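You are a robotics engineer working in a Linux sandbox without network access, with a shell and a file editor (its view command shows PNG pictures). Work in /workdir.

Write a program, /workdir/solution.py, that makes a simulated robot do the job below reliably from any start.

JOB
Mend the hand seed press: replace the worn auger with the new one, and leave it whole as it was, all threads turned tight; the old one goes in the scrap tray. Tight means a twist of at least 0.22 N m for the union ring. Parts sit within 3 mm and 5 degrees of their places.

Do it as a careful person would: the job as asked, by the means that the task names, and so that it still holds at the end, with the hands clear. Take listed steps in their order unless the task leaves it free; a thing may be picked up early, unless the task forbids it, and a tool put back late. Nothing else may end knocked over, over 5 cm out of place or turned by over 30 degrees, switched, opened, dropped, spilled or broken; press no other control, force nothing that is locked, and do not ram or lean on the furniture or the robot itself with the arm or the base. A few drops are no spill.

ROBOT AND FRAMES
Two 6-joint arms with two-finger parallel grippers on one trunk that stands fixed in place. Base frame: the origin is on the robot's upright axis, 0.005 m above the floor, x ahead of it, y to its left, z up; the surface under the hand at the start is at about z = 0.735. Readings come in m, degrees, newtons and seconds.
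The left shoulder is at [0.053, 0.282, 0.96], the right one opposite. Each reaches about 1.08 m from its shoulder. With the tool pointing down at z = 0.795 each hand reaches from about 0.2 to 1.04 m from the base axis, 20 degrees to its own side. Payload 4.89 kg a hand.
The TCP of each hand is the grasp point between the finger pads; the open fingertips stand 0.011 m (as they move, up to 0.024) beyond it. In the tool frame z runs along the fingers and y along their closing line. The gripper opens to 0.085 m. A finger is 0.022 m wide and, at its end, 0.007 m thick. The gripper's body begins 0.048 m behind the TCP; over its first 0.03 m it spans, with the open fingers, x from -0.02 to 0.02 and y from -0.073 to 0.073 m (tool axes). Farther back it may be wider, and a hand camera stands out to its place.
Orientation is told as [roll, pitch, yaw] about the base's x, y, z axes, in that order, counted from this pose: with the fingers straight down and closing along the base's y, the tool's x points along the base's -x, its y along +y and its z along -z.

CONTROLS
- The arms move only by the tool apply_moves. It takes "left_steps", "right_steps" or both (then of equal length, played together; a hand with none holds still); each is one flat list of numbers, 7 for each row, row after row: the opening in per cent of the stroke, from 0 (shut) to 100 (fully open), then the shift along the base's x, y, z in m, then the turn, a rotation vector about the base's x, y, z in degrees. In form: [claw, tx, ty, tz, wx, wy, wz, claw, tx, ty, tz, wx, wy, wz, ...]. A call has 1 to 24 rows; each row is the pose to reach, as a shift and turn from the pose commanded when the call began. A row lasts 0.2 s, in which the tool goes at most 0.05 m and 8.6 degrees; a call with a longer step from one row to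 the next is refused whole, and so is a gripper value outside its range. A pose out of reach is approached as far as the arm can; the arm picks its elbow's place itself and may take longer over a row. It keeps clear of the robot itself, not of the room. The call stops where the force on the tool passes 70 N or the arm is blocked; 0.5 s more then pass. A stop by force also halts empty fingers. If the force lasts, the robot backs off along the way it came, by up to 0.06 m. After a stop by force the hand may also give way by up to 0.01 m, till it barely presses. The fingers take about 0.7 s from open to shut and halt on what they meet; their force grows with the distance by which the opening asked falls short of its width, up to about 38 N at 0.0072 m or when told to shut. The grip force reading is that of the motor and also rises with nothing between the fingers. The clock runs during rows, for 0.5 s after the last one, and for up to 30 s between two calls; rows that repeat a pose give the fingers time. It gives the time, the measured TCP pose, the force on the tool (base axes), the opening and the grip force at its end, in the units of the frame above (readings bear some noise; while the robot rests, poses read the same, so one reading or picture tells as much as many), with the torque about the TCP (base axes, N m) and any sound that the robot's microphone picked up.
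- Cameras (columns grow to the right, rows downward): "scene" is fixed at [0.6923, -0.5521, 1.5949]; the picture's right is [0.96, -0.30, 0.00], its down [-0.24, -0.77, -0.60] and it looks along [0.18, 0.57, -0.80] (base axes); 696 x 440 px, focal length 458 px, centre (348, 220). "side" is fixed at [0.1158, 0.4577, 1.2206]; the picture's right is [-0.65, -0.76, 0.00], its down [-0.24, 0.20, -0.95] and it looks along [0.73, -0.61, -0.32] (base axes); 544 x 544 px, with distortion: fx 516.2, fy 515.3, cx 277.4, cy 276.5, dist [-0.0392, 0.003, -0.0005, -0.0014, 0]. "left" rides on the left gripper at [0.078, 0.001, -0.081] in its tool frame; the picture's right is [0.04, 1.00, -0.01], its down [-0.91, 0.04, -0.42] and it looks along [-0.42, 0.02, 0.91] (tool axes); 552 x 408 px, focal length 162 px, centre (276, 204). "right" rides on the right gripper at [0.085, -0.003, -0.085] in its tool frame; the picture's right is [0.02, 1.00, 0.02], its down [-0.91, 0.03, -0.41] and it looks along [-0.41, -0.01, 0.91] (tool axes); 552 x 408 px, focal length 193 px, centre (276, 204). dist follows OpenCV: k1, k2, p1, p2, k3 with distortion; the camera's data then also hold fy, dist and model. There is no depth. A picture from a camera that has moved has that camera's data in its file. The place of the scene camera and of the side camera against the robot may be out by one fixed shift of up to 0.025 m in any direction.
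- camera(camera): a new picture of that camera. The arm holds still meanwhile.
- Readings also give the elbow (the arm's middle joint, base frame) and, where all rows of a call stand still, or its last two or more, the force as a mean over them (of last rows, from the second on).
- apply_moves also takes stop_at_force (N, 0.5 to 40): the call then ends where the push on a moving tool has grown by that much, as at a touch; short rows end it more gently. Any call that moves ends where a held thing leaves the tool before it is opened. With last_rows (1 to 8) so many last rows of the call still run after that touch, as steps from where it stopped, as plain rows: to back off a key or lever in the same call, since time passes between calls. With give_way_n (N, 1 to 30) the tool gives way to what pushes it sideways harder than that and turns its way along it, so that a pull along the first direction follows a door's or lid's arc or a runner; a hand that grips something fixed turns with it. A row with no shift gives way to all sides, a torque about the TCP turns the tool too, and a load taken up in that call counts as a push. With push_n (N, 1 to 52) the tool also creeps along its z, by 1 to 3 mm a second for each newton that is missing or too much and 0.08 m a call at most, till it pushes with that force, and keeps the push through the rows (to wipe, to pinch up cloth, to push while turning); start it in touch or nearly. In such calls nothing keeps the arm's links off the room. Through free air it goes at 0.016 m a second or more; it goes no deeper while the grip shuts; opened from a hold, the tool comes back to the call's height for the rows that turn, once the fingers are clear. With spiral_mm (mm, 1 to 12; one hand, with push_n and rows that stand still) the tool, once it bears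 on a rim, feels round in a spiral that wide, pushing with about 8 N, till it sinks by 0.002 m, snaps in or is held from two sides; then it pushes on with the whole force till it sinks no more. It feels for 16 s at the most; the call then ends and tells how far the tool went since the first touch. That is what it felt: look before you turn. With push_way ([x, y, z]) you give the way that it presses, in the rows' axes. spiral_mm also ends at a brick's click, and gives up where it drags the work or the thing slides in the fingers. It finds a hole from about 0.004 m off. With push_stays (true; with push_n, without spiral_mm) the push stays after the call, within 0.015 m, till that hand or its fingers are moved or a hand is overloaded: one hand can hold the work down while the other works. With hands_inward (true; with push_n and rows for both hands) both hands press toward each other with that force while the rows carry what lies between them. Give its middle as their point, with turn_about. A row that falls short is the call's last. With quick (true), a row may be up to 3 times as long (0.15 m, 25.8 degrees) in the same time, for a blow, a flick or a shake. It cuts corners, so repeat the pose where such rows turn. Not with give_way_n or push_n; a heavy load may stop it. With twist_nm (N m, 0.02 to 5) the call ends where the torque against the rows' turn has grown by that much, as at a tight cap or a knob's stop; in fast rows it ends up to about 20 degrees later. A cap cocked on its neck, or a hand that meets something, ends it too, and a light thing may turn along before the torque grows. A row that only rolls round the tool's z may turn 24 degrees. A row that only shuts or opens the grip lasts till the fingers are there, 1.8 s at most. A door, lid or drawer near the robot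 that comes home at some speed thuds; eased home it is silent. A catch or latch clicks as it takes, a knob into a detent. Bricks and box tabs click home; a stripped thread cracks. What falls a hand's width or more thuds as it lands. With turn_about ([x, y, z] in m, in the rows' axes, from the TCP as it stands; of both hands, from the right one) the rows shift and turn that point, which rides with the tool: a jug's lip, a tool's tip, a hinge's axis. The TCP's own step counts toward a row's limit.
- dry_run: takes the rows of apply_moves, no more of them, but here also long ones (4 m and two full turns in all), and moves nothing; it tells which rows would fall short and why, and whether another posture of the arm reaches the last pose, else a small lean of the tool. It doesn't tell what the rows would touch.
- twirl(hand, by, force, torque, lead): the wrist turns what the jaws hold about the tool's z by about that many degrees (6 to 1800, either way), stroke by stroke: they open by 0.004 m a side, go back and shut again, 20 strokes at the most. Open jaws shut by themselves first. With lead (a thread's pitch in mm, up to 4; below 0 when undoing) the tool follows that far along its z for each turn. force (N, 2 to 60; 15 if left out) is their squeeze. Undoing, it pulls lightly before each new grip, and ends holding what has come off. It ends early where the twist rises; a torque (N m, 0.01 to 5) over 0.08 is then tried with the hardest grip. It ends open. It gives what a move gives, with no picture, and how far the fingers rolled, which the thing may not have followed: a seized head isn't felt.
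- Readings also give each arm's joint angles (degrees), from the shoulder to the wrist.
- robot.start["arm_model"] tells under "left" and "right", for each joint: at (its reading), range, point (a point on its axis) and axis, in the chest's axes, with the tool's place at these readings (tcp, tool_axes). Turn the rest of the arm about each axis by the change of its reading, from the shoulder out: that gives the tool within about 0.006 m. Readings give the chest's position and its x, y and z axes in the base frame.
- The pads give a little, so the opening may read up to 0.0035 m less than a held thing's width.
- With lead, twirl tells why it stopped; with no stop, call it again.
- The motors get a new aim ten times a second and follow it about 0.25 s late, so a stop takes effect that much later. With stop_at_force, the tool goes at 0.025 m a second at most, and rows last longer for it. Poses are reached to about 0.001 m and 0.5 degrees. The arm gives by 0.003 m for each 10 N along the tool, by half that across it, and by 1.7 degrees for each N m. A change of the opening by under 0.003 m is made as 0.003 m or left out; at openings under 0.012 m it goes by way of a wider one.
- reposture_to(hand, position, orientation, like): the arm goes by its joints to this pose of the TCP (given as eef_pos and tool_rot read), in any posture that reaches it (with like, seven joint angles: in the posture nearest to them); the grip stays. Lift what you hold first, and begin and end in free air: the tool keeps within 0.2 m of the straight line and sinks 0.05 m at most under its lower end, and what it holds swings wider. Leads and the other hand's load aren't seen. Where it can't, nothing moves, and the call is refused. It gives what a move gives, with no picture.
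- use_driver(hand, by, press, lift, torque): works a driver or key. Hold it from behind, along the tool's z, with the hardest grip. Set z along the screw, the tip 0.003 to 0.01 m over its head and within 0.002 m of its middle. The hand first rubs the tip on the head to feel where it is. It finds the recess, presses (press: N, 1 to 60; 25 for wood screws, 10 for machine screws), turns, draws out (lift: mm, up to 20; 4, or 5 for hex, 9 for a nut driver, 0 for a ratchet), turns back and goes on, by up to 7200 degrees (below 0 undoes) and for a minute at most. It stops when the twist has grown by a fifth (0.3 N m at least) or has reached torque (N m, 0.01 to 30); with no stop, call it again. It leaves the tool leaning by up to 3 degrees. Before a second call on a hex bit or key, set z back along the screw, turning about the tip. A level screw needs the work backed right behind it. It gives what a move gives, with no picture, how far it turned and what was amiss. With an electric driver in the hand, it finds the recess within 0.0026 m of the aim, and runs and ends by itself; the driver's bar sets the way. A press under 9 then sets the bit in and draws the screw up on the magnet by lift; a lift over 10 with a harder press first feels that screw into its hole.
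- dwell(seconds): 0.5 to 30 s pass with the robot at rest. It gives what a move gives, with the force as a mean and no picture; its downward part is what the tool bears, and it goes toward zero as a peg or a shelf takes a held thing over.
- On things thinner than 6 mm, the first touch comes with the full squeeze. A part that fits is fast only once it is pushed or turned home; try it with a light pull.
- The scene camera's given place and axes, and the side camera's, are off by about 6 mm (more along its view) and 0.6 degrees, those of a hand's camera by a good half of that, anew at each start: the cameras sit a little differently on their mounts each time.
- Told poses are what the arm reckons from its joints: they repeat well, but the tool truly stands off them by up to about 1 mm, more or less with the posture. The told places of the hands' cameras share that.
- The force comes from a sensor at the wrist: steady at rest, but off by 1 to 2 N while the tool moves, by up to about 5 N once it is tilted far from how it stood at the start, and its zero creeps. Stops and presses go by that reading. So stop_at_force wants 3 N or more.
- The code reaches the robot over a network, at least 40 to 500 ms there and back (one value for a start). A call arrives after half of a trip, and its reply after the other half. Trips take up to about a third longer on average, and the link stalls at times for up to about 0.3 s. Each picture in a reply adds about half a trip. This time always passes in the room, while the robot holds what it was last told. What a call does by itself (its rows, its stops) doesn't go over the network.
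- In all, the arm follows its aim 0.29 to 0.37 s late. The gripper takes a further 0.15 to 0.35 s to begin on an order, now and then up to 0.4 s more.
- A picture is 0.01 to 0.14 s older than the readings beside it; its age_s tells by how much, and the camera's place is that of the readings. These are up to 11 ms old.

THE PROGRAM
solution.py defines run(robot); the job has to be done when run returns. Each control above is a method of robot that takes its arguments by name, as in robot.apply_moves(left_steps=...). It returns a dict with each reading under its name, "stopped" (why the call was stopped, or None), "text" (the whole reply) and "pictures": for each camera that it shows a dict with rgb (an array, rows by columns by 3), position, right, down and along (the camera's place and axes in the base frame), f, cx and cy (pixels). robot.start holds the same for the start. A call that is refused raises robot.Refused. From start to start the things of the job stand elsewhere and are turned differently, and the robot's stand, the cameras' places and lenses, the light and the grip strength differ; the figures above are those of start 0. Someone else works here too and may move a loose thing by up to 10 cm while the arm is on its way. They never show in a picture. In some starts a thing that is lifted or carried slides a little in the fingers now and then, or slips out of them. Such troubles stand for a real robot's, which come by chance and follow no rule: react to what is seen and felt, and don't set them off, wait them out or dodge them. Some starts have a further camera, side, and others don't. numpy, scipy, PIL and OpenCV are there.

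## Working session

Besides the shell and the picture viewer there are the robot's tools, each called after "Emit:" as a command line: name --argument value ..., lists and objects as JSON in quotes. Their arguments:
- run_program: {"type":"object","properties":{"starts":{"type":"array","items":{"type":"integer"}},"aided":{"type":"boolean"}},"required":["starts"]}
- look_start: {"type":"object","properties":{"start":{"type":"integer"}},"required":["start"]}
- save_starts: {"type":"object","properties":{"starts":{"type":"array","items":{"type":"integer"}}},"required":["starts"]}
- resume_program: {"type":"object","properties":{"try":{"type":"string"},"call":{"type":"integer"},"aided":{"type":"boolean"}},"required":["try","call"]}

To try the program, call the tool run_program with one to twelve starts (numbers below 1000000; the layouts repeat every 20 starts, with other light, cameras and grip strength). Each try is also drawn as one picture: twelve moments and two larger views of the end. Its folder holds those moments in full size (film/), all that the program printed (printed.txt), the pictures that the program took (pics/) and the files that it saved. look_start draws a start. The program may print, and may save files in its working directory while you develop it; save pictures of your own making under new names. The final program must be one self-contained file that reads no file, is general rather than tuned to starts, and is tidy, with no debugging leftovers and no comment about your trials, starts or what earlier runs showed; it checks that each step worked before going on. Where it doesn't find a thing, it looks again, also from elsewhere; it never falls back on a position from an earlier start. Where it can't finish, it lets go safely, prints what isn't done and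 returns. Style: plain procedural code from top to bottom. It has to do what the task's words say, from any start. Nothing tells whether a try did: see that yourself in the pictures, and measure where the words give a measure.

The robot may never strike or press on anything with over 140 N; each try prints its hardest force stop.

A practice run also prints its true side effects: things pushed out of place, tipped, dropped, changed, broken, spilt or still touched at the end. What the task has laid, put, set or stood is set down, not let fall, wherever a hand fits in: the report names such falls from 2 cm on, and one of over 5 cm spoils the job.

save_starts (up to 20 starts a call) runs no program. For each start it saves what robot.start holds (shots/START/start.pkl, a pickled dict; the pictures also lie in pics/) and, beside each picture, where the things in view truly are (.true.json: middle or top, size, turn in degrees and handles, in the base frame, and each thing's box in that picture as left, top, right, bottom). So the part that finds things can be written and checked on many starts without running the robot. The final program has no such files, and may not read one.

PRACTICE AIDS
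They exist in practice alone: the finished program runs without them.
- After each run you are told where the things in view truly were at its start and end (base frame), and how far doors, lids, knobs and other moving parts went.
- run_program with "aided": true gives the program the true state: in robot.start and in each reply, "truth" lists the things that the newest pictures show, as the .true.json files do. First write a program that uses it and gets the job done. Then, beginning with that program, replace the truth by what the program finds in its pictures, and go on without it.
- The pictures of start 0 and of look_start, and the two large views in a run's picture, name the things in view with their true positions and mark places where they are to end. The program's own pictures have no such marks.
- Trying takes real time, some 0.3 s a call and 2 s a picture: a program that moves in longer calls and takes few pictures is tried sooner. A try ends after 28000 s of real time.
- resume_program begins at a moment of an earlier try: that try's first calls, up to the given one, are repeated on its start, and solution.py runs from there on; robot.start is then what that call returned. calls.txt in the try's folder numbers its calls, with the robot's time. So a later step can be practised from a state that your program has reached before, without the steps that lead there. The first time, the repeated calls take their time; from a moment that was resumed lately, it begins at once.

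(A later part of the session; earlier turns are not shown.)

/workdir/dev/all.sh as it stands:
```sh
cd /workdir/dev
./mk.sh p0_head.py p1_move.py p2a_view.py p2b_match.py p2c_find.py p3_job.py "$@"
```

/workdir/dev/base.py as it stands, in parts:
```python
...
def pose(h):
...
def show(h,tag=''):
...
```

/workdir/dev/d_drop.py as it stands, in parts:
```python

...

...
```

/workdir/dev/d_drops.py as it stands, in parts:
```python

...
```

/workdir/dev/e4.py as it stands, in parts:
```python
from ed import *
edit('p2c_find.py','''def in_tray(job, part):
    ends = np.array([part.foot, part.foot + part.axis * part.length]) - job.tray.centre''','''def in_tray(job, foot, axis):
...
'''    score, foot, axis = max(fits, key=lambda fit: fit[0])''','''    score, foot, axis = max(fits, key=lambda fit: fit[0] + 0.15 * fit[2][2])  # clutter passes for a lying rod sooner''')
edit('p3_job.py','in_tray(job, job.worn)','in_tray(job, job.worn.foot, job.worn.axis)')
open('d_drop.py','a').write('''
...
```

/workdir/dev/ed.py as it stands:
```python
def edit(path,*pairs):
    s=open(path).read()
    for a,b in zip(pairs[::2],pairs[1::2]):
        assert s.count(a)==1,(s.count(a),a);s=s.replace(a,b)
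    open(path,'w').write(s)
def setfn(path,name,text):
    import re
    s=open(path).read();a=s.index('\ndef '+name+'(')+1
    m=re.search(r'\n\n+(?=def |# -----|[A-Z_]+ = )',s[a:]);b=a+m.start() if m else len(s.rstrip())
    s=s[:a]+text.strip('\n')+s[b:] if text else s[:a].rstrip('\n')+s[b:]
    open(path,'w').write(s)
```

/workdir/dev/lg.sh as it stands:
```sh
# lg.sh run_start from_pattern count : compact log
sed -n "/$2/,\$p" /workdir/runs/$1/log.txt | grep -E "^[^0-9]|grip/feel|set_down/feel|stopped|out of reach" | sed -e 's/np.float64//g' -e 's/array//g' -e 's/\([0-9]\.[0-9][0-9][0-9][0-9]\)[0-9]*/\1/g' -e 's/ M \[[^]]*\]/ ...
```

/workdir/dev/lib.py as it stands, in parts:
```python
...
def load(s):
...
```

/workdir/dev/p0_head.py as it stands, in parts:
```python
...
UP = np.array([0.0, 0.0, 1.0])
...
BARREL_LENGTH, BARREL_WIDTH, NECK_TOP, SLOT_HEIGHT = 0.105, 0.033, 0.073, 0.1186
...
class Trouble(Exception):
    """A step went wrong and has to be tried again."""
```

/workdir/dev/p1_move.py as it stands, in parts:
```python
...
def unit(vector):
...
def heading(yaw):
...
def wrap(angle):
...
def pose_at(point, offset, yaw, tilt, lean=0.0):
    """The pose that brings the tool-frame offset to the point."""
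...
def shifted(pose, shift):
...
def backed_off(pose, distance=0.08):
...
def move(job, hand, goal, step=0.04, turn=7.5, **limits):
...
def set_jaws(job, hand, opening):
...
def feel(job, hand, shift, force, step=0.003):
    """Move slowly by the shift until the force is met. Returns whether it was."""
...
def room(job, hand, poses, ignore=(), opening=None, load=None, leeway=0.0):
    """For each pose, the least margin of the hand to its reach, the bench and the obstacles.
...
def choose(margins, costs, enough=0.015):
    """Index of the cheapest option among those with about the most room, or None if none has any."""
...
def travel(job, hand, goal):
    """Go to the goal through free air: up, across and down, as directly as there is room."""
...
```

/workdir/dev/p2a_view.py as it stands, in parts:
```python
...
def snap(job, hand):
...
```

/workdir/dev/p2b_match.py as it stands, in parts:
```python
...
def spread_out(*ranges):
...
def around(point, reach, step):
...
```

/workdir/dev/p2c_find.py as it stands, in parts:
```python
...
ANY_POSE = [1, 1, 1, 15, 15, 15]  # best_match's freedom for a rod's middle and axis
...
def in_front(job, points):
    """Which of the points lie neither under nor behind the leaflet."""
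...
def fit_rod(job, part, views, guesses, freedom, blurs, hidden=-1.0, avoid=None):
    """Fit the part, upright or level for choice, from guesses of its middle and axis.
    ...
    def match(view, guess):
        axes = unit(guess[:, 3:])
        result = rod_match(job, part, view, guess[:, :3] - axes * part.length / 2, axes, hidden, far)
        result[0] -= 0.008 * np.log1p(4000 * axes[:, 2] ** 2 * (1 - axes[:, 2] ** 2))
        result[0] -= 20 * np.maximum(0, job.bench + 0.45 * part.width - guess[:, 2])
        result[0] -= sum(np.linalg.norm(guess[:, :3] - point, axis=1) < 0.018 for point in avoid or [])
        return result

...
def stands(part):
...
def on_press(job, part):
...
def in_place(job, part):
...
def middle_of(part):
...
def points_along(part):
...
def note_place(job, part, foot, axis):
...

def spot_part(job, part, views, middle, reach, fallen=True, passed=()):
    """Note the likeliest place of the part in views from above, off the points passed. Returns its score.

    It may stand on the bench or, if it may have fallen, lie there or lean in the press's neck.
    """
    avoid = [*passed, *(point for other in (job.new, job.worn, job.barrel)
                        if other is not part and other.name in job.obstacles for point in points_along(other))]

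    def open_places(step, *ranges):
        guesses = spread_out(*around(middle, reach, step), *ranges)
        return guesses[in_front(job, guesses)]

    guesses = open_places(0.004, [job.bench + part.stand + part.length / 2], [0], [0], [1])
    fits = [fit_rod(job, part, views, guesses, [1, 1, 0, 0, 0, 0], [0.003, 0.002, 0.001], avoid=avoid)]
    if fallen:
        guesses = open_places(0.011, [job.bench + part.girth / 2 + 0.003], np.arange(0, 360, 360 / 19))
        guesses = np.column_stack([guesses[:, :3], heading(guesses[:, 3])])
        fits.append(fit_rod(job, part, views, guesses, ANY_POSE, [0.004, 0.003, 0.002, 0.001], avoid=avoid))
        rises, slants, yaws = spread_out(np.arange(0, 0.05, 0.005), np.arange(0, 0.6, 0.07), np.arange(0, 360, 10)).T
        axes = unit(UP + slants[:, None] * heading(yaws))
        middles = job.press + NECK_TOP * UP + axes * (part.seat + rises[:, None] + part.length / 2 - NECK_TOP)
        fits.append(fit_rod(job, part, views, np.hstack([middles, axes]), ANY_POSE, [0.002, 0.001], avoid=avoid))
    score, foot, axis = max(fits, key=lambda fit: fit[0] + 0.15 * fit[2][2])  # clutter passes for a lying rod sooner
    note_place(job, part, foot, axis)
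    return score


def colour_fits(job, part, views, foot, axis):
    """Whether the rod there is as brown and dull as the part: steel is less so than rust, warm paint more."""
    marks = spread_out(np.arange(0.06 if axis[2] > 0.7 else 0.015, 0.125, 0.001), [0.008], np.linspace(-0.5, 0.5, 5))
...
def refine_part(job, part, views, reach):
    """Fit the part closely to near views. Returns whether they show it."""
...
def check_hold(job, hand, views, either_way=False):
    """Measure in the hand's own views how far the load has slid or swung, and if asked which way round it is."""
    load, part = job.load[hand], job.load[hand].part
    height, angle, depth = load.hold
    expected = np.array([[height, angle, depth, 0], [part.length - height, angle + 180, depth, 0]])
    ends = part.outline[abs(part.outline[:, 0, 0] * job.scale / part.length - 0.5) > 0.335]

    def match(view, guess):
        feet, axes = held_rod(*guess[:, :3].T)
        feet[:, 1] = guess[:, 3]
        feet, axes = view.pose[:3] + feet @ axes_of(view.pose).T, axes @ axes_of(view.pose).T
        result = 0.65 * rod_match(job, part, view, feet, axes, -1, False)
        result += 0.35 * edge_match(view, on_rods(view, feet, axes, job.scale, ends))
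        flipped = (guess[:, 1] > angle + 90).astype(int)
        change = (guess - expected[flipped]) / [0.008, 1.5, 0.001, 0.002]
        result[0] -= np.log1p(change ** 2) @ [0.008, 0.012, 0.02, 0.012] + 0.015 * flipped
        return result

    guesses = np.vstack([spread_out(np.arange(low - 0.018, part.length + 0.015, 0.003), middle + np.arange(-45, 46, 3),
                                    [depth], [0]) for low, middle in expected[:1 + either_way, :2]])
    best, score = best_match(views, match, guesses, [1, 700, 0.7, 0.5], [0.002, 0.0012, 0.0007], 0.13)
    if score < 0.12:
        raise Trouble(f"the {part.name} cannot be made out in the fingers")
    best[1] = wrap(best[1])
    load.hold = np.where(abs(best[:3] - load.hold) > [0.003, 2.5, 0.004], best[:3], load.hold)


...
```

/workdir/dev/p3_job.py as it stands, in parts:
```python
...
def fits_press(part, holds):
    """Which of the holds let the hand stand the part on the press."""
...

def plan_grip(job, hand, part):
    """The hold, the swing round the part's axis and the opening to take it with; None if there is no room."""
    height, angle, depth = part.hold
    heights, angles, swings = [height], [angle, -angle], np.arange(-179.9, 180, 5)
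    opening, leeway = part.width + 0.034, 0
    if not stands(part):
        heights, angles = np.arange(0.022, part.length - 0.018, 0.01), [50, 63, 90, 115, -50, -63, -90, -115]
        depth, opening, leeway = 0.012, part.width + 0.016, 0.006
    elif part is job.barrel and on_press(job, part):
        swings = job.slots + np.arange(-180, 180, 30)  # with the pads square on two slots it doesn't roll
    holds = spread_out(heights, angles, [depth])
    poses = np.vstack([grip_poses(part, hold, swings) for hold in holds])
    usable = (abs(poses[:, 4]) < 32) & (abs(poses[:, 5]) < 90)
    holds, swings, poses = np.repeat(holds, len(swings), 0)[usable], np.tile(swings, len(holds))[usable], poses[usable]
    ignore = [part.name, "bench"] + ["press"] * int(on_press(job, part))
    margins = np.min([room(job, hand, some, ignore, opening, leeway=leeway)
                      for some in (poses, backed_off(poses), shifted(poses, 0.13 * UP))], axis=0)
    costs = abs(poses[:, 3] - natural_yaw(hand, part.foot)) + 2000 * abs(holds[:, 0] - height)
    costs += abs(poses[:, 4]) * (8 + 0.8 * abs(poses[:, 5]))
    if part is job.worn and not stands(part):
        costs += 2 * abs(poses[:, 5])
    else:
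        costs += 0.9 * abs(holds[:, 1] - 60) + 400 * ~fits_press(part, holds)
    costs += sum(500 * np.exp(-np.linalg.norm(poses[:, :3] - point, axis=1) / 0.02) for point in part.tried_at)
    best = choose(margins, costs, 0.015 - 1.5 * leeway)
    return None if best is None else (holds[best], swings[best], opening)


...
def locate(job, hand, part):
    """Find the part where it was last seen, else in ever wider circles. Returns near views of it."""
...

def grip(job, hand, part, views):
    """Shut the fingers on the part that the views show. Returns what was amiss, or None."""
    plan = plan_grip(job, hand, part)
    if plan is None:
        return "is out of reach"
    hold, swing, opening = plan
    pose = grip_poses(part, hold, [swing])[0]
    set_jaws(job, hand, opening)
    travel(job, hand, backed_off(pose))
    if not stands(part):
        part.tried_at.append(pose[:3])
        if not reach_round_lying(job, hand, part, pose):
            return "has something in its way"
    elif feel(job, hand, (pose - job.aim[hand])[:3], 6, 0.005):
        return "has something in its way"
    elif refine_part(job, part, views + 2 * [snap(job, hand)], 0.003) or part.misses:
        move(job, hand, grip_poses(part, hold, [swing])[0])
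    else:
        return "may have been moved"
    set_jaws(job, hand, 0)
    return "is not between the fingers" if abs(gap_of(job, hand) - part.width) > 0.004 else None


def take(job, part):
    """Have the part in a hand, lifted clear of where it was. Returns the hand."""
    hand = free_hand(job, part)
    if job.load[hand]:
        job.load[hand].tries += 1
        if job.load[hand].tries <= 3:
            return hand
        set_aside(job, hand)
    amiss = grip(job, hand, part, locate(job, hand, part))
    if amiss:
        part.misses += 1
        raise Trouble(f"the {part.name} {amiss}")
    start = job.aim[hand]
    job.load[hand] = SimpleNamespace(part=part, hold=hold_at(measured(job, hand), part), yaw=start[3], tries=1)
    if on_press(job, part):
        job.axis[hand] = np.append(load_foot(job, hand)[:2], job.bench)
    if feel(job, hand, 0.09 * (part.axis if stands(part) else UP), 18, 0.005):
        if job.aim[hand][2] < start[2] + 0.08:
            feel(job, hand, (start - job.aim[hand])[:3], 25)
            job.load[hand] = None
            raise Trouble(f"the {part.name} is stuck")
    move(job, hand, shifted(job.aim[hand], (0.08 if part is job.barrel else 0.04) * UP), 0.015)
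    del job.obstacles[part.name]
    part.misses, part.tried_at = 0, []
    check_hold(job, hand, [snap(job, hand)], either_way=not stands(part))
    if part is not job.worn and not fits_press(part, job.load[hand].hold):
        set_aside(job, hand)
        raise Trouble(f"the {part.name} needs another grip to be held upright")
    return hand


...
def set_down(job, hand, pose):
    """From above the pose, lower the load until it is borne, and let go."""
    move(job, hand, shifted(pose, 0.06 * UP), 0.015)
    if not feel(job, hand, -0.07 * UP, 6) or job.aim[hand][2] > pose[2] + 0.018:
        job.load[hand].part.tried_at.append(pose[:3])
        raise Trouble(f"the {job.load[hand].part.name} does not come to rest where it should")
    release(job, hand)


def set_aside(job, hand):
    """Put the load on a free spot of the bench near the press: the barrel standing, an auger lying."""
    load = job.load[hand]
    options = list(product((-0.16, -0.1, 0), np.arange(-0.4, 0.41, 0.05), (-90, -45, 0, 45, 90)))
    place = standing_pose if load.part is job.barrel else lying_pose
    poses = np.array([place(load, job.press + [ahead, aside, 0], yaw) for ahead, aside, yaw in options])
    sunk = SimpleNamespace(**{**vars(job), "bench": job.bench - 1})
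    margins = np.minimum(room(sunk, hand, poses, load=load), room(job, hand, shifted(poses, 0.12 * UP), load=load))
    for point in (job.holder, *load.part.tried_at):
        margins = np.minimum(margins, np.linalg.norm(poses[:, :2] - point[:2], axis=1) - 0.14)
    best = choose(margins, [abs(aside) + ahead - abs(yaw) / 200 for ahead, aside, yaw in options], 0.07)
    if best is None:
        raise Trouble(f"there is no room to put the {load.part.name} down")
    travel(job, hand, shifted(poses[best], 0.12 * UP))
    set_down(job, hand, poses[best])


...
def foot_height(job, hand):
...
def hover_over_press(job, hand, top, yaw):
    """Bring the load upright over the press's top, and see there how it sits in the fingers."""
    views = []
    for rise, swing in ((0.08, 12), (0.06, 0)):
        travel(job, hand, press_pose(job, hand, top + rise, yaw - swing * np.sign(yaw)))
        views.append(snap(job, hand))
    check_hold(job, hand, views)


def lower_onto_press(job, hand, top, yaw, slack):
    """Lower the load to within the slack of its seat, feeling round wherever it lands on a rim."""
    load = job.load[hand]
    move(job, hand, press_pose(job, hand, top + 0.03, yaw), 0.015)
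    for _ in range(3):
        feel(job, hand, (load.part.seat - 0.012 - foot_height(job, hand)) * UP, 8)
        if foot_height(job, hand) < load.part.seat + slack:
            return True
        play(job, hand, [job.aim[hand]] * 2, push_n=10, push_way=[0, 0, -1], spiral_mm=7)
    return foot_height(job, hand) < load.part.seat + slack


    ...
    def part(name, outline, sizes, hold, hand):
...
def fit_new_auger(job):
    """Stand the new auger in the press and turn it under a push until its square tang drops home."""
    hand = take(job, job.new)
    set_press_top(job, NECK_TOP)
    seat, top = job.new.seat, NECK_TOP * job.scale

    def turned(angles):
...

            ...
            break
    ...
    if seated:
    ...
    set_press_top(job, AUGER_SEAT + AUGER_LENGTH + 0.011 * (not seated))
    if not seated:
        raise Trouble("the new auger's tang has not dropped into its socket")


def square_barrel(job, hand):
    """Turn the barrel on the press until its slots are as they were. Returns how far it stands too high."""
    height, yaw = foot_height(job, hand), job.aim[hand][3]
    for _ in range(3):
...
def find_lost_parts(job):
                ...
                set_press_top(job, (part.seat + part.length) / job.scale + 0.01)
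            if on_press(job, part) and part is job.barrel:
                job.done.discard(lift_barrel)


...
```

```bash
cd /workdir; sh dev/lg.sh 023_start7 "FAKE faketray" 60 150 | grep -v plan_grip | sed -n 5,48p; echo;  sh dev/lg.sh 023_start8 "DROP" 70 150 | grep -v plan_grip | sed -n 1,45p
```

```text
146 337.4 r grip/feel/play [0.8284, 0.1089, 0.8655] [-0.1, -49.7, 50.5] F [-1.1, -0.6, 2.6] g 0.0659 0.1
# refine_part [0.39] barrel True [ 0. -0.9 0.3] tilt 0.1/0
 INHAND first 346.4 press barrel [-1.8 0.7 2.5] tilt 0 yaw -86.0 tool [ 0.8285 0.1092 0.9552 49.9 0. 49.9 ] gap 0.0308
# check_hold [0.51] barrel hold [ 0.6 -0.1 -0.4] err [ 0.2 0. -0.2] 0
# refine_part [0.47] worn auger True [-1.2 -0.6 0.1] tilt 0.3/0
164 385.6 l grip/feel/play [0.8238, 0.104, 0.8439] [0.4, -54.8, 54.9] F [-0.6, 1.5, 2.4] g 0.0551 0.1
# refine_part [0.37] worn auger False [-1.2 -0.6 0.1] tilt 0.3/0
Trouble: the worn auger may have been moved
# spot_part [0.8 0.71] worn auger [ 0.5 -2.1 0.1] tilt 0.0/0
# refine_part [0.5] worn auger True [-1. -0.9 0.1] tilt 0.2/0
184 435.7 l grip/feel/play [0.8234, 0.1038, 0.844] [-0.2, -54.8, 55.1] F [-0.8, 0.7, 2.5] g 0.0551 0.0
# refine_part [0.4] worn auger True [-0.6 -1.3 0.1] tilt 0.2/0
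 INHAND first 444.5 worn auger [ 9.7 -0.5 19.1] tilt 0 yaw -86.0 tool [ 0.8238 0.1041 0.9339 55.0183 -0.0576 54.8 ] gap 0.0213
# check_hold [0.44] worn auger hold [-0. -0.1 -0.2] err [-1.6 -0.3 0.3] 0
 INHAND CHANGED 452.9 worn auger [12.6 -0.2 19.2] tilt 77 yaw -172.0 tool [ 0.696 0.3415 0.9128 -64.9 0. -19.6 ] gap 0.0208
194 462.2 l set_down/feel/play [0.669, 0.3914, 0.7701] [0.0, 35.0, -90.1] F [0.2, 0.5, -0.4] g 0.0208 41.7 row 20 : TOUCH t
# refine_part [0.12] new auger False [30.7 86.8 -0.7] tilt 0.0/0
# spot_part [0.7 0.61] new auger [ 1. -0.2 -0.7] tilt 0.0/0
# refine_part [0.34] new auger True [-0.4 -1.2 -0.7] tilt 0.4/0
217 513.1 l grip/feel/play [0.7135, 0.1439, 0.8373] [-0.4, -50.5, -14.4] F [0.2, 1.8, 0.9] g 0.0559 0.1
# refine_part [0.35] new auger True [ 0.6 -0.9 -0.7] tilt 0.4/0
 INHAND first 522.8 new auger [11.9 0.6 15.3] tilt 0 yaw 135.0 tool [ 0.715 0.1445 0.928 -14.7528 -0.1291 49.8002] gap 0.0208
# check_hold [0.4] new auger hold [-0.1 0.1 0.1] err [ 0.4 -0.7 -0.4] 0
# free_sweep [] left [-67. 43.]
# check_hold [0.41] new auger hold [-0.1 0.1 0.1] err [ 0.4 -0.3 -0.8] 1
230 542.7 l lower_onto_press/feel/play [0.8281, 0.1152, 0.8536] [0.4, -50.1, -67.9] F [0.9, 0.0, 0.5] g 0.0208 41.6 row 5 : TOUCH th
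# lower_onto_press [] True 9.3
232 546.9 l fit_new_auger/feel/play [0.8272, 0.1141, 0.8439] [0.2, -49.9, -51.9] F [1.6, 0.3, 1.3] g 0.0208 41.7 row 4 : TOUCH th
# check_hold [0.51] barrel hold [ 0.6 -0.1 -0.4] err [ 0.1 -0.3 0.1] 0
244 580.4 r lower_onto_press/feel/play [0.8284, 0.1091, 0.8657] [0.0, -49.9, 50.2] F [-0.9, 0.0, 0.4] g 0.0308 42.0 row 15 : TOUCH 
# lower_onto_press [] True 0.0
# read_slots [] -0.0 -9.0 1.0 0.0
# free_sweep [] right [-28. 82.]
320 768.9 r tighten_ring/turn_ring/play [0.8272, 0.1053, 0.8243] [0.5, -51.2, 64.7] F [-5.6, 0.6, 2.6] g 0.0551 41.4 row 5 : the torque grew by the am
# wind_up_ring [] True 57
# ring_rise [0.51] -0.5
# read_slots [] -0.2 -11.0 -1.0 0.0
# refine_part [0.68] worn auger True [-2.1 -8.1 4.6] tilt 90.5/90
# find_tray [0.3] False
# find_tray [0.59] True [-0.8 -1. -0.3] 0.4
# refine_part [0.69] worn auger True [-1.2 -4.6 2.9] tilt 90.3/90
# reach_round_lying [] True [ 0.0802 -49.9592 0.0148]
 INHAND first 850.4 worn auger [-12.8 -0.1 30.3] tilt 90 yaw 180.0 tool [ 0.6691 0.3836 0.8568 90.4 0. 40.3 ] gap 0.0208
# check_hold [0.23] worn auger hold [ -7.7 -104.8 4.1] err [-14.8 0.3 3.2] 90

DROP ('worn auger', 'travel', 2)
 INHAND CHANGED 276.3 worn auger [115.2 -64.7 186.3] tilt 90 yaw 108.0 tool [ 0.7743 0.0152 0.9702 -8.711 -0.2132 44.7004] gap 0.0608
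Trouble: the worn auger slipped out of the fingers
# refine_part [0.1] worn auger False [-27.5 84.4 68.4] tilt 0.3/90
# spot_part [0.58 1.01] worn auger [-0.4 -0.4 -0.3] tilt 90.0/90
# refine_part [0.76] worn auger True [-0.1 0.2 -0.2] tilt 89.6/90
# refine_part [0.75] worn auger True [-0.3 0.2 0.3] tilt 89.8/90
159 323.5 l reach_round_lying/feel/play [0.7746, -0.0702, 0.7745] [0.2, 0.0, 18.2] F [-0.3, 0.1, 1.0] g 0.0364 0.5 row 24 : TOUCH t
# reach_round_lying [] True [ 0.0222 89.8257 0.0132]
 INHAND first 334.0 worn auger [-40.4 -0.6 13.6] tilt 90 yaw 109.0 tool [ 0.7745 -0.07 0.8587 18.1997 0.1 -0.2 ] gap 0.0204
# check_hold [0.51] worn auger hold [-48.6 34.7 2.5] err [-4.3 0.2 0.1] 90
169 346.1 l set_down/feel/play [0.6253, -0.0076, 0.7704] [0.0, 0.3, 90.0] F [-0.2, -0.2, -1.4] g 0.0204 37.5 row 24 : TOUCH t
# refine_part [0.33] new auger True [-0.8 0.2 -0.1] tilt 0.3/0
180 368.3 l grip/feel/play [0.786, 0.1598, 0.8388] [-0.3, -49.9, -9.6] F [-0.7, -1.5, -1.5] g 0.0545 0.1
# refine_part [0.36] new auger True [-0.9 1.2 -0.1] tilt 0.2/0
 INHAND first 376.6 new auger [11.5 0.3 16.8] tilt 0 yaw -87.0 tool [ 0.7856 0.1605 0.9286 -9.8175 0.3221 49.9011] gap 0.02
# check_hold [0.39] new auger hold [ 0.3 -0.1 -0. ] err [-1.6 -0.5 -0.3] 0
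# free_sweep [] left [-74. 36.]
DROP ('new auger', 'travel', 1)
 INHAND CHANGED 383.2 new auger [ 84.7 134.7 231.4] tilt 90 yaw 178.0 tool [ 0.7852 0.1415 0.9701 -17.6175 0.3221 49.9011] gap 0.0608
Trouble: the new auger slipped out of the fingers
# refine_part [0.13] new auger False [-152.9 -73.8 61.9] tilt 0.2/90
# spot_part [0.48 1.03] new auger [-308.3 -197.1 12.6] tilt 84.1/90
# refine_part [1.05] new auger False [-308.3 -197.1 12.6] tilt 84.1/90
# spot_part [0.47 0.75] new auger [-0.8 -0.7 -0.5] tilt 90.6/90
# refine_part [0.4] new auger False [-0.8 -0.7 -0.5] tilt 90.6/90
# spot_part [0.43 0.83] new auger [-162.1 -483.5 19.7] tilt 89.8/90
# refine_part [0.5] new auger False [-162.1 -483.5 19.7] tilt 89.8/90
# spot_part [0.41 0.66] new auger [-158.7 -496.8 7.9] tilt 90.3/90
# refine_part [0.37] new auger False [-158.7 -496.8 7.9] tilt 90.3/90
Trouble: the left hand cannot find the new auger within its reach
# spot_part [0.48 1.01] new auger [-308.5 -195.3 11.6] tilt 86.7/90
# refine_part [1.06] new auger False [-308.5 -195.3 11.6] tilt 86.7/90
# spot_part [0.47 0.77] new auger [ 0.9 -1. -0.6] tilt 90.3/90
# refine_part [0.45] new auger True [2.1 0.5 0.6] tilt 90.0/90
# spot_part [0.56 0.72] new auger [-1.6 -0.5 3.9] tilt 90.1/90
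# refine_part [0.45] new auger True [2.5 0.5 0.2] tilt 90.0/90
283 603.9 l reach_round_lying/feel/play [0.9461, 0.2609, 0.7716] [0.1, 26.8, 88.2] F [-0.4, -0.3, 0.8] g 0.0364 0.0 row 24 : TOUCH t
286 607.7 l reach_round_lying/feel/play [0.946, 0.2614, 0.7725] [0.1, 26.8, 88.2] F [-0.2, -0.4, -0.2] g 0.0244 0.1 row 3 : TOUCH th
# reach_round_lying [] True [ 0.0818 63.242 0.0171]
 INHAND first 614.7 new auger [17.9 -1. 26.5] tilt 90 yaw 178.0 tool [ 0.9459 0.2619 0.8626 88.1551 0.0893 -26.7 ] gap 0.0204
# check_hold [0.48] new auger hold [ 3.6 13.2 11.3] err [1.3 0.4 1.1] 90
# free_sweep [] left [-74. 36.]
# check_hold [0.35] new auger hold [ 3.6 13.2 11.3] err [-1.5 -0.8 0.8] 0
299 638.9 l lower_onto_press/feel/play [0.7811, 0.0426, 0.8521] [0.1, -63.4, -74.0] F [-0.9, -1.9, -1.1] g 0.0204 37.9 row 7 : TOUCH th
```

```bash
cd /workdir/dev; cat > /tmp/e.py <<'E'
import sys;sys.path.insert(0,'/workdir/dev')
from ed import *
F='p2c_find.py';J='p3_job.py'
setfn(F,'spot_part','''
def spot_part(job, part, views, middle, reach, fallen=True, passed=()):
    """Note the likeliest place of the part in views from above, off the points passed. Returns its score.

    It may stand on the bench or the press; if it may have fallen, it may also lie, or lean in the press's neck.
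    """
    avoid = [*passed, *(point for other in (job.new, job.worn, job.barrel)
                        if other is not part and other.name in job.obstacles for point in points_along(other))]

    def open_places(step, *ranges):
        guesses = spread_out(*around(middle, reach, step), *ranges)
        return guesses[in_front(job, guesses)]

    guesses = open_places(0.004, [job.bench + part.stand + part.length / 2], [0], [0], [1])
    guesses = np.vstack([guesses, [*(job.press + (part.seat + part.length / 2) * UP), *UP]])
    fits = [fit_rod(job, part, views, guesses, [1, 1, 0, 0, 0, 0], [0.003, 0.002, 0.001], avoid=avoid)]
    if fallen:
        guesses = open_places(0.011, [job.bench + part.girth / 2 + 0.003], np.arange(0, 360, 360 / 19))
        guesses = np.column_stack([guesses[:, :3], heading(guesses[:, 3])])
        fits.append(fit_rod(job, part, views, guesses, ANY_POSE, [0.004, 0.003, 0.002, 0.001], avoid=avoid))
        rises, slants, yaws = spread_out(np.arange(0, 0.05, 0.005), np.arange(0.1, 0.5, 0.07), np.arange(0, 360, 10)).T
        axes = unit(UP + slants[:, None] * heading(yaws))
        middles = job.press + NECK_TOP * UP + axes * (part.seat + rises[:, None] + part.length / 2 - NECK_TOP)
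        fits.append(fit_rod(job, part, views, np.hstack([middles, axes]), ANY_POSE, [0.002, 0.001], avoid=avoid))
    # Clutter passes for a lying or leaning rod sooner than for a standing one.
    score, foot, axis = fits[np.argmax([fit[0] - handicap for fit, handicap in zip(fits, (0, 0.15, 0.2))])]
    note_place(job, part, foot, axis)
    return score
''')
edit(F,"np.linalg.norm(guess[:, :3] - point, axis=1) < 0.018 for point","np.linalg.norm((guess[:, :3] - point) * [1, 1, 0.4], axis=1) < 0.02\n                         for point")
edit(J,
'''    elif part is job.barrel and on_press(job, part):''','''    elif part is job.barrel and in_place(job, part):''',
'''def grip(job, hand, part, views):
    """Shut the fingers on the part that the views show. Returns what was amiss, or None."""
''','''def ease_leaflet_back(job, hand, part):
    """Where the part has rolled against the leaflet's foot, push that back by a finger's width."""
    yaw, middle = job.leaflet[2], middle_of(part)
    if in_front(job, middle[None] + 0.02 * heading(yaw))[0]:
        return
    poses = np.array([pose_at(middle + 0.024 * UP - 0.015 * heading(yaw), [0, 0, 0.024], wrap(yaw + swing), tilt)
                      for swing, tilt in ((0, 30), (-40, 30), (40, 30), (0, 10), (-140, -30), (140, -30))])
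    best = choose(np.minimum(room(job, hand, poses, [part.name], 0), room(job, hand, backed_off(poses), opening=0)),
                  np.arange(len(poses)))
    if best is not None:
        set_jaws(job, hand, 0)
        travel(job, hand, backed_off(poses[best]))
        feel(job, hand, (poses[best] - job.aim[hand])[:3], 6)
        feel(job, hand, 0.055 * heading(yaw), 15)
        move(job, hand, backed_off(job.aim[hand]), 0.02)
        shift = 0.025 * heading(yaw)
        job.leaflet[:2] += shift[:2]
        job.obstacles["leaflet"] = [(start + shift, end + shift, radius) for start, end, radius in job.obstacles["leaflet"]]


def grip(job, hand, part, views):
    """Shut the fingers on the part that the views show. Returns what was amiss, or None."""
    if not stands(part) and job.leaflet is not None:
        ease_leaflet_back(job, hand, part)
''',
'''        if job.load[hand].tries <= 3:
''','''        if job.load[hand].tries <= 3 and (part is job.worn or fits_press(part, job.load[hand].hold)):
''',
'''    if on_press(job, part):
        job.axis[hand] =''','''    if in_place(job, part):
        job.axis[hand] =''',
'''    if part is not job.worn and not fits_press(part, job.load[hand].hold):
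        set_aside(job, hand)
        raise Trouble(f"the {part.name} needs another grip to be held upright")
    return hand
''','''    if part is not job.worn:
        check_fit(job.load[hand])
    return hand
''',
'''def plan_grip(job''','''def check_fit(load):
    if not fits_press(load.part, load.hold):
        raise Trouble(f"the {load.part.name} needs another grip to be stood on the press")


def plan_grip(job''',
'''    move(job, hand, shifted(pose, 0.06 * UP), 0.015)
    if not feel(job, hand, -0.07 * UP, 6) or job.aim[hand][2] > pose[2] + 0.018:
        job.load[hand].part.tried_at.append(pose[:3])
        raise Trouble(f"the {job.load[hand].part.name} does not come to rest where it should")
''','''    part = job.load[hand].part
    borne = feel(job, hand, (pose - job.aim[hand])[:3] + 0.06 * UP, 8, 0.005) or feel(job, hand, -0.07 * UP, 6)
    if not borne or job.aim[hand][2] > pose[2] + 0.018 + 0.015 * len(part.tried_at):
        part.tried_at.append(pose[:3])
        raise Trouble(f"the {part.name} does not come to rest where it should")
''',
"place = standing_pose if load.part is job.barrel else lying_pose","place = standing_pose if load.part is job.barrel and fits_press(load.part, load.hold) else lying_pose",
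'''        views.append(snap(job, hand))
    check_hold(job, hand, views)


def lower_onto''','''        views.append(snap(job, hand))
    check_hold(job, hand, views)
    check_fit(job.load[hand])


def lower_onto''',
'''        feel(job, hand, (load.part.seat - 0.012 - foot_height(job, hand)) * UP, 8)
        if foot_height(job, hand) < load.part.seat + slack:
            return True
''','''        borne = feel(job, hand, (load.part.seat - 0.02 - foot_height(job, hand)) * UP, 8)
        if foot_height(job, hand) < load.part.seat + slack:
            return borne
''',
'''    if not seated:
        raise Trouble("the new auger's tang has not dropped into its socket")
''','''    if not seated:
        raise Trouble("the new auger's tang has not dropped into its socket")
    if not refine_part(job, job.new, [snap(job, hand)], 0.003):
        locate(job, hand, job.new)
    if not in_place(job, job.new):
        raise Trouble("the new auger does not stand in the press")
''',
'''            if on_press(job, part) and part is job.barrel:''','''            if on_press(job, part) and part is job.barrel:''')
edit(F,'''    guesses = np.vstack([spread_out(np.arange(low - 0.018, part.length + 0.015, 0.003), middle + np.arange(-45, 46, 3),
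                                    [depth], [0]) for low, middle in expected[:1 + either_way, :2]])
''','''    pushed_up = 0.018 if load.tries == 1 else 0.07
    guesses = np.vstack([spread_out(np.arange(max(low - pushed_up, 0), part.length + 0.015, 0.003),
                                    middle + np.arange(-45, 46, 3), [depth], [0])
                         for low, middle in expected[:1 + either_way, :2]])
''')
E
python /tmp/e.py; grep -n "job.leaflet" p*.py; grep "find_leaflet" ../runs/022_start1/log.txt; sh lg.sh 022_start1 DROP 12
```

```text
p2c_find.py:70:        job.leaflet = best
p2c_find.py:75:    if job.leaflet is None:
p2c_find.py:77:    offsets, yaw = points[:, :2] - job.leaflet[:2], job.leaflet[2]
p2c_find.py:78:    return (offsets @ heading(yaw)[:2] < 0) | (abs(offsets @ heading(yaw + 90)[:2]) > job.leaflet[3] / 2)
p3_job.py:136:    yaw, middle = job.leaflet[2], middle_of(part)
p3_job.py:150:        job.leaflet[:2] += shift[:2]
p3_job.py:156:    if not stands(part) and job.leaflet is not None:
# find_leaflet [0.58] [ 0.8656 -0.0245  0.0879  0.4608 28.8135]
DROP ('new auger', 'travel', 4)
 INHAND CHANGED 400.8 new auger [ 59.3 -1.4 276.3] tilt 90 yaw 179.0 tool [ 0.7186 0.1046 0.9751 -39.3231 0.0639 50.3 ] gap 0.0623
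Trouble: the new auger slipped out of the fingers
# plan_grip [] left (([ 0.0819, 50. , 0.006 ]), (-9.9000), (0.0559))
# refine_part [0.14] new auger False [-59.8 146.2 65.9] tilt 0.5/90
# spot_part [0.56 0.79] new auger [4.7 2.4 2.9] tilt 90.4/90
# refine_part [0.45] new auger True [-6.2 -0.3 -1. ] tilt 90.3/90
# refine_part [0.44] new auger True [-6.1 -0.2 -1.1] tilt 90.3/90
# plan_grip [] left (([ 0.032, 90. , 0.012]), (30.0999), (0.0379))
197 462.6 l reach_round_lying/feel/play [0.833, 0.0276, 0.7743] [30.5, 0.4, -89.5] F [-0.8, -1.3, 2.0] g 0.0374 0.1 row 21 : TOUCH t
200 467.2 l reach_round_lying/feel/play [0.8338, 0.0267, 0.7763] [30.7, 0.4, -89.5] F [-1.4, -2.5, 3.0] g 0.0263 1.2 row 3 : TOUCH th
# reach_round_lying [] False [ 0.0324 90.0798 0.0276]
```

```bash
cd /workdir/dev; cat > /tmp/e.py <<'E'
import sys;sys.path.insert(0,'/workdir/dev')
from ed import *
F='p2c_find.py';J='p3_job.py'
setfn(J,'ease_leaflet_back','''
def ease_leaflet_back(job, hand, part):
    """Where the part has rolled against the leaflet's foot, push that back a little. Returns whether it did."""
    yaw, middle = job.leaflet[2], middle_of(part)
    poses = np.array([pose_at(middle + 0.026 * UP - 0.015 * heading(yaw), [0, 0, 0.024], wrap(yaw + swing), tilt)
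                      for swing, tilt in ((0, 30), (-40, 30), (40, 30), (0, 10), (-140, -30), (140, -30))])
    margins = np.minimum(room(job, hand, poses, [part.name], 0), room(job, hand, backed_off(poses), opening=0))
    best = choose(margins, np.arange(len(poses)), 0.005)
    if best is None or in_front(job, middle[None] + 0.022 * heading(yaw))[0]:
        return False
    set_jaws(job, hand, 0)
    travel(job, hand, backed_off(poses[best]))
    feel(job, hand, (poses[best] - job.aim[hand])[:3], 6)
    feel(job, hand, 0.058 * heading(yaw), 15)
    move(job, hand, backed_off(job.aim[hand]), 0.02)
    shift = 0.025 * heading(yaw)
    job.leaflet[:2] += shift[:2]
    job.obstacles["leaflet"] = [(start + shift, end + shift, size) for start, end, size in job.obstacles["leaflet"]]
    return True
''')
edit(J,'''    if not stands(part) and job.leaflet is not None:
        ease_leaflet_back(job, hand, part)
''','''    if not stands(part) and job.leaflet is not None and ease_leaflet_back(job, hand, part):
        return "lay against the leaflet"
''','0.018 + 0.015 * len','0.018 + 0.008 * len',
'''        locate(job, hand, job.new)
    if not in_place(job, job.new):
        raise Trouble("the new auger does not stand in the press")
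''','''        locate(job, hand, job.new)
        if not in_place(job, job.new):
            raise Trouble("the new auger does not stand in the press")
''')
E
python /tmp/e.py; python mkdrop.py "{1:[('new auger','travel',4)],11:[('worn auger','travel',1)],2:[('worn auger','take',12)],12:[('worn auger','travel',3)],13:[('worn auger','travel',7)],14:[]}"; sh all.sh d_log.py d_err.py d_drops.py d_drop.py; ls ../shots | tr '\n' ' '
```

```text
1623 ../solution.py
0 1 10 11 12 13 14 15 16 17 18 19 2 20 21 22 23 24 25 26 27 28 29 3 30 31 32 33 34 35 36 37 38 39 4 5 6 7 8 9 
```

Emit:
run_program --starts '[1,11,2,12,13,14]' --aided true

```text
start 1: the program ran to its end; ended at 954 s after 382 calls; force stops 1, the hardest at 70 N; side effects: none; picture: runs/024_start1/film.png
truly, at the start (base frame, m): new auger middle [0.792, 0.14, 0.82], turned -179.0 degrees; press barrel middle [0.669, 0.072, 0.867], turned -88.0 degrees; union ring middle [0.669, 0.072, 0.814], turned -88.0 degrees; scrap top [0.665, -0.125, 0.746], turned -63.0 degrees; scrap tray middle [0.665, -0.125, 0.76], turned -63.0 degrees
truly, at the end (base frame, m): new auger middle [0.668, 0.073, 0.826], turned 2.0 degrees; press barrel middle [0.669, 0.073, 0.867], turned -117.0 degrees; union ring middle [0.669, 0.072, 0.814], turned -115.0 degrees; worn auger middle [0.662, -0.127, 0.757], turned 27.0 degrees; scrap top [0.664, -0.125, 0.746], turned -63.0 degrees
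DROP ('new auger', 'travel', 4)
   INHAND CHANGED 406.1 new auger [127.1 -98.9 182.6] tilt 99 yaw 26.0 tool [  0.7185   0.1032   0.9
Trouble: the new auger slipped out of the fingers
Trouble: the new auger needs another grip to be stood on the press
   INHAND CHANGED 489.7 new auger [-23.9   0.3  15. ] tilt 95 yaw 9.0 tool [  0.5086   0.0968   0.88
   INHAND CHANGED 623.7 press barrel [-0.2 -0.2  6.1] tilt 1 yaw -113.0 tool [ 0.6644  0.0728  0.876
The press is mended.

start 11: the program ran to its end; ended at 742 s after 362 calls; force stops 0; side effects: none; picture: runs/024_start11/film.png
truly, at the start (base frame, m): new auger middle [0.814, 0.251, 0.829], turned 173.0 degrees; press barrel middle [0.8, 0.102, 0.877], turned -90.0 degrees; union ring middle [0.8, 0.102, 0.823], turned -90.0 degrees; scrap top [0.845, -0.088, 0.753], turned -76.0 degrees; scrap tray middle [0.845, -0.088, 0.766], turned -76.0 degrees
truly, at the end (base frame, m): new auger middle [0.8, 0.102, 0.835], turned 179.0 degrees; press barrel middle [0.8, 0.102, 0.877], turned -91.0 degrees; union ring middle [0.8, 0.102, 0.823], turned -82.0 degrees; worn auger middle [0.835, -0.102, 0.764], turned 48.0 degrees; scrap top [0.845, -0.088, 0.753], turned -76.0 degrees; auger holder middle [0.814, 0.29, 0.773], turned -89.0 degrees
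DROP ('worn auger', 'travel', 1)
   INHAND CHANGED 307.0 worn auger [174.8 101.5 128. ] tilt 86 yaw -121.0 tool [ 0.7883  0.0988  0.9
Trouble: the worn auger slipped out of the fingers
   INHAND CHANGED 401.9 worn auger [-25.4   0.4  23. ] tilt 73 yaw -112.0 tool [  0.8301  -0.0564   
The press is mended.

start 2: the program ran to its end; ended at 722 s after 294 calls; force stops 0; side effects: none; picture: runs/024_start2/film.png
truly, at the start (base frame, m): new auger middle [0.666, 0.093, 0.814], turned 7.0 degrees; press barrel middle [0.77, -0.031, 0.862], turned -90.0 degrees; union ring middle [0.77, -0.031, 0.808], turned -90.0 degrees; scrap top [0.732, -0.277, 0.738], turned -72.0 degrees
truly, at the end (base frame, m): new auger middle [0.77, -0.031, 0.82], turned -1.0 degrees; press barrel middle [0.771, -0.031, 0.862], turned -91.0 degrees; union ring middle [0.77, -0.031, 0.808], turned -37.0 degrees; worn auger middle [0.737, -0.275, 0.749], turned -6.0 degrees; scrap top [0.733, -0.277, 0.738], turned -72.0 degrees; auger holder middle [0.662, 0.131, 0.758], turned -85.0 degrees
DROP ('worn auger', 'take', 12)
   INHAND CHANGED 302.9 worn auger [56.8 -0.8 50.7] tilt 0 yaw -94.0 tool [  0.7618  -0.0274   0.895
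   INHAND CHANGED 309.8 worn auger [ 64.2 -59.3  83.5] tilt 1 yaw -90.0 tool [ 0.7638  0.0279  0.924
Trouble: the worn auger slipped out of the fingers
The press is mended.

start 12: the program ran to its end; ended at 1729 s after 763 calls; force stops 0; side effects: sp worn on the floor; sp worn was dropped, not set down; picture: runs/024_start12/film.png
truly, at the start (base frame, m): new auger middle [0.795, 0.296, 0.816], turned -75.0 degrees; press barrel middle [0.813, 0.125, 0.863], turned -86.0 degrees; union ring middle [0.813, 0.125, 0.81], turned -86.0 degrees; scrap top [0.715, -0.129, 0.742], turned -80.0 degrees; auger holder middle [0.792, 0.334, 0.761], turned -85.0 degrees; scrap tray middle [0.715, -0.129, 0.755], turned -80.0 degrees
truly, at the end (base frame, m): new auger middle [0.813, 0.124, 0.822], turned -87.0 degrees; press barrel middle [0.814, 0.125, 0.863], turned -85.0 degrees; union ring middle [0.813, 0.125, 0.81], turned -40.0 degrees; scrap top [0.723, -0.121, 0.742], turned -81.0 degrees; auger holder middle [0.792, 0.334, 0.761], turned -85.0 degrees
Trouble: the worn auger is not between the fingers
Trouble: the worn auger is not between the fingers
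Trouble: the worn auger is not between the fingers
Trouble: the worn auger is not between the fingers
Trouble: the worn auger is not between the fingers
Trouble: the worn auger is not between the fingers
Trouble: the worn auger is not between the fingers
Not done: leave the worn auger in the scrap tray

start 13: the program ran to its end; ended at 748 s after 352 calls; force stops 0; side effects: none; picture: runs/024_start13/film.png
truly, at the start (base frame, m): new auger middle [0.76, 0.174, 0.82], turned 29.0 degrees; press barrel middle [0.705, -0.002, 0.866], turned -95.0 degrees; union ring middle [0.705, -0.002, 0.814], turned -95.0 degrees; scrap top [0.619, -0.191, 0.746], turned -89.0 degrees; scrap tray middle [0.619, -0.191, 0.759], turned -89.0 degrees; auger holder middle [0.748, 0.21, 0.766], turned -72.0 degrees; press leaflet middle [0.947, -0.061, 0.872], turned -83.0 degrees
truly, at the end (base frame, m): new auger middle [0.705, -0.002, 0.826], turned -4.0 degrees; press barrel middle [0.705, -0.002, 0.866], turned -99.0 degrees; union ring middle [0.705, -0.002, 0.814], turned -8.0 degrees; worn auger middle [0.62, -0.192, 0.757], turned -179.0 degrees; scrap top [0.619, -0.191, 0.746], turned -89.0 degrees; auger holder middle [0.748, 0.21, 0.766], turned -72.0 degrees
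DROP ('worn auger', 'travel', 7)
   INHAND CHANGED 305.2 worn auger [ 68.8 -21.4 186.3] tilt 90 yaw -103.0 tool [ 0.6423 -0.036   0.9
Trouble: the worn auger slipped out of the fingers
The press is mended.

start 14: the program ran to its end; ended at 745 s after 318 calls; force stops 0; side effects: none; picture: runs/024_start14/film.png
truly, at the start (base frame, m): new auger middle [0.763, 0.336, 0.808], turned 3.0 degrees; press barrel middle [0.804, 0.154, 0.852], turned -87.0 degrees; union ring middle [0.804, 0.154, 0.803], turned -87.0 degrees; scrap top [0.883, -0.08, 0.74], turned -127.0 degrees; auger holder middle [0.751, 0.369, 0.757], turned -70.0 degrees
truly, at the end (base frame, m): new auger middle [0.804, 0.154, 0.814], turned 3.0 degrees; press barrel middle [0.804, 0.154, 0.852], turned -88.0 degrees; union ring middle [0.804, 0.154, 0.803], turned 3.0 degrees; worn auger middle [0.884, -0.079, 0.75], turned 120.0 degrees; scrap top [0.883, -0.08, 0.74], turned -127.0 degrees; auger holder middle [0.751, 0.369, 0.757], turned -70.0 degrees
The press is mended.
```

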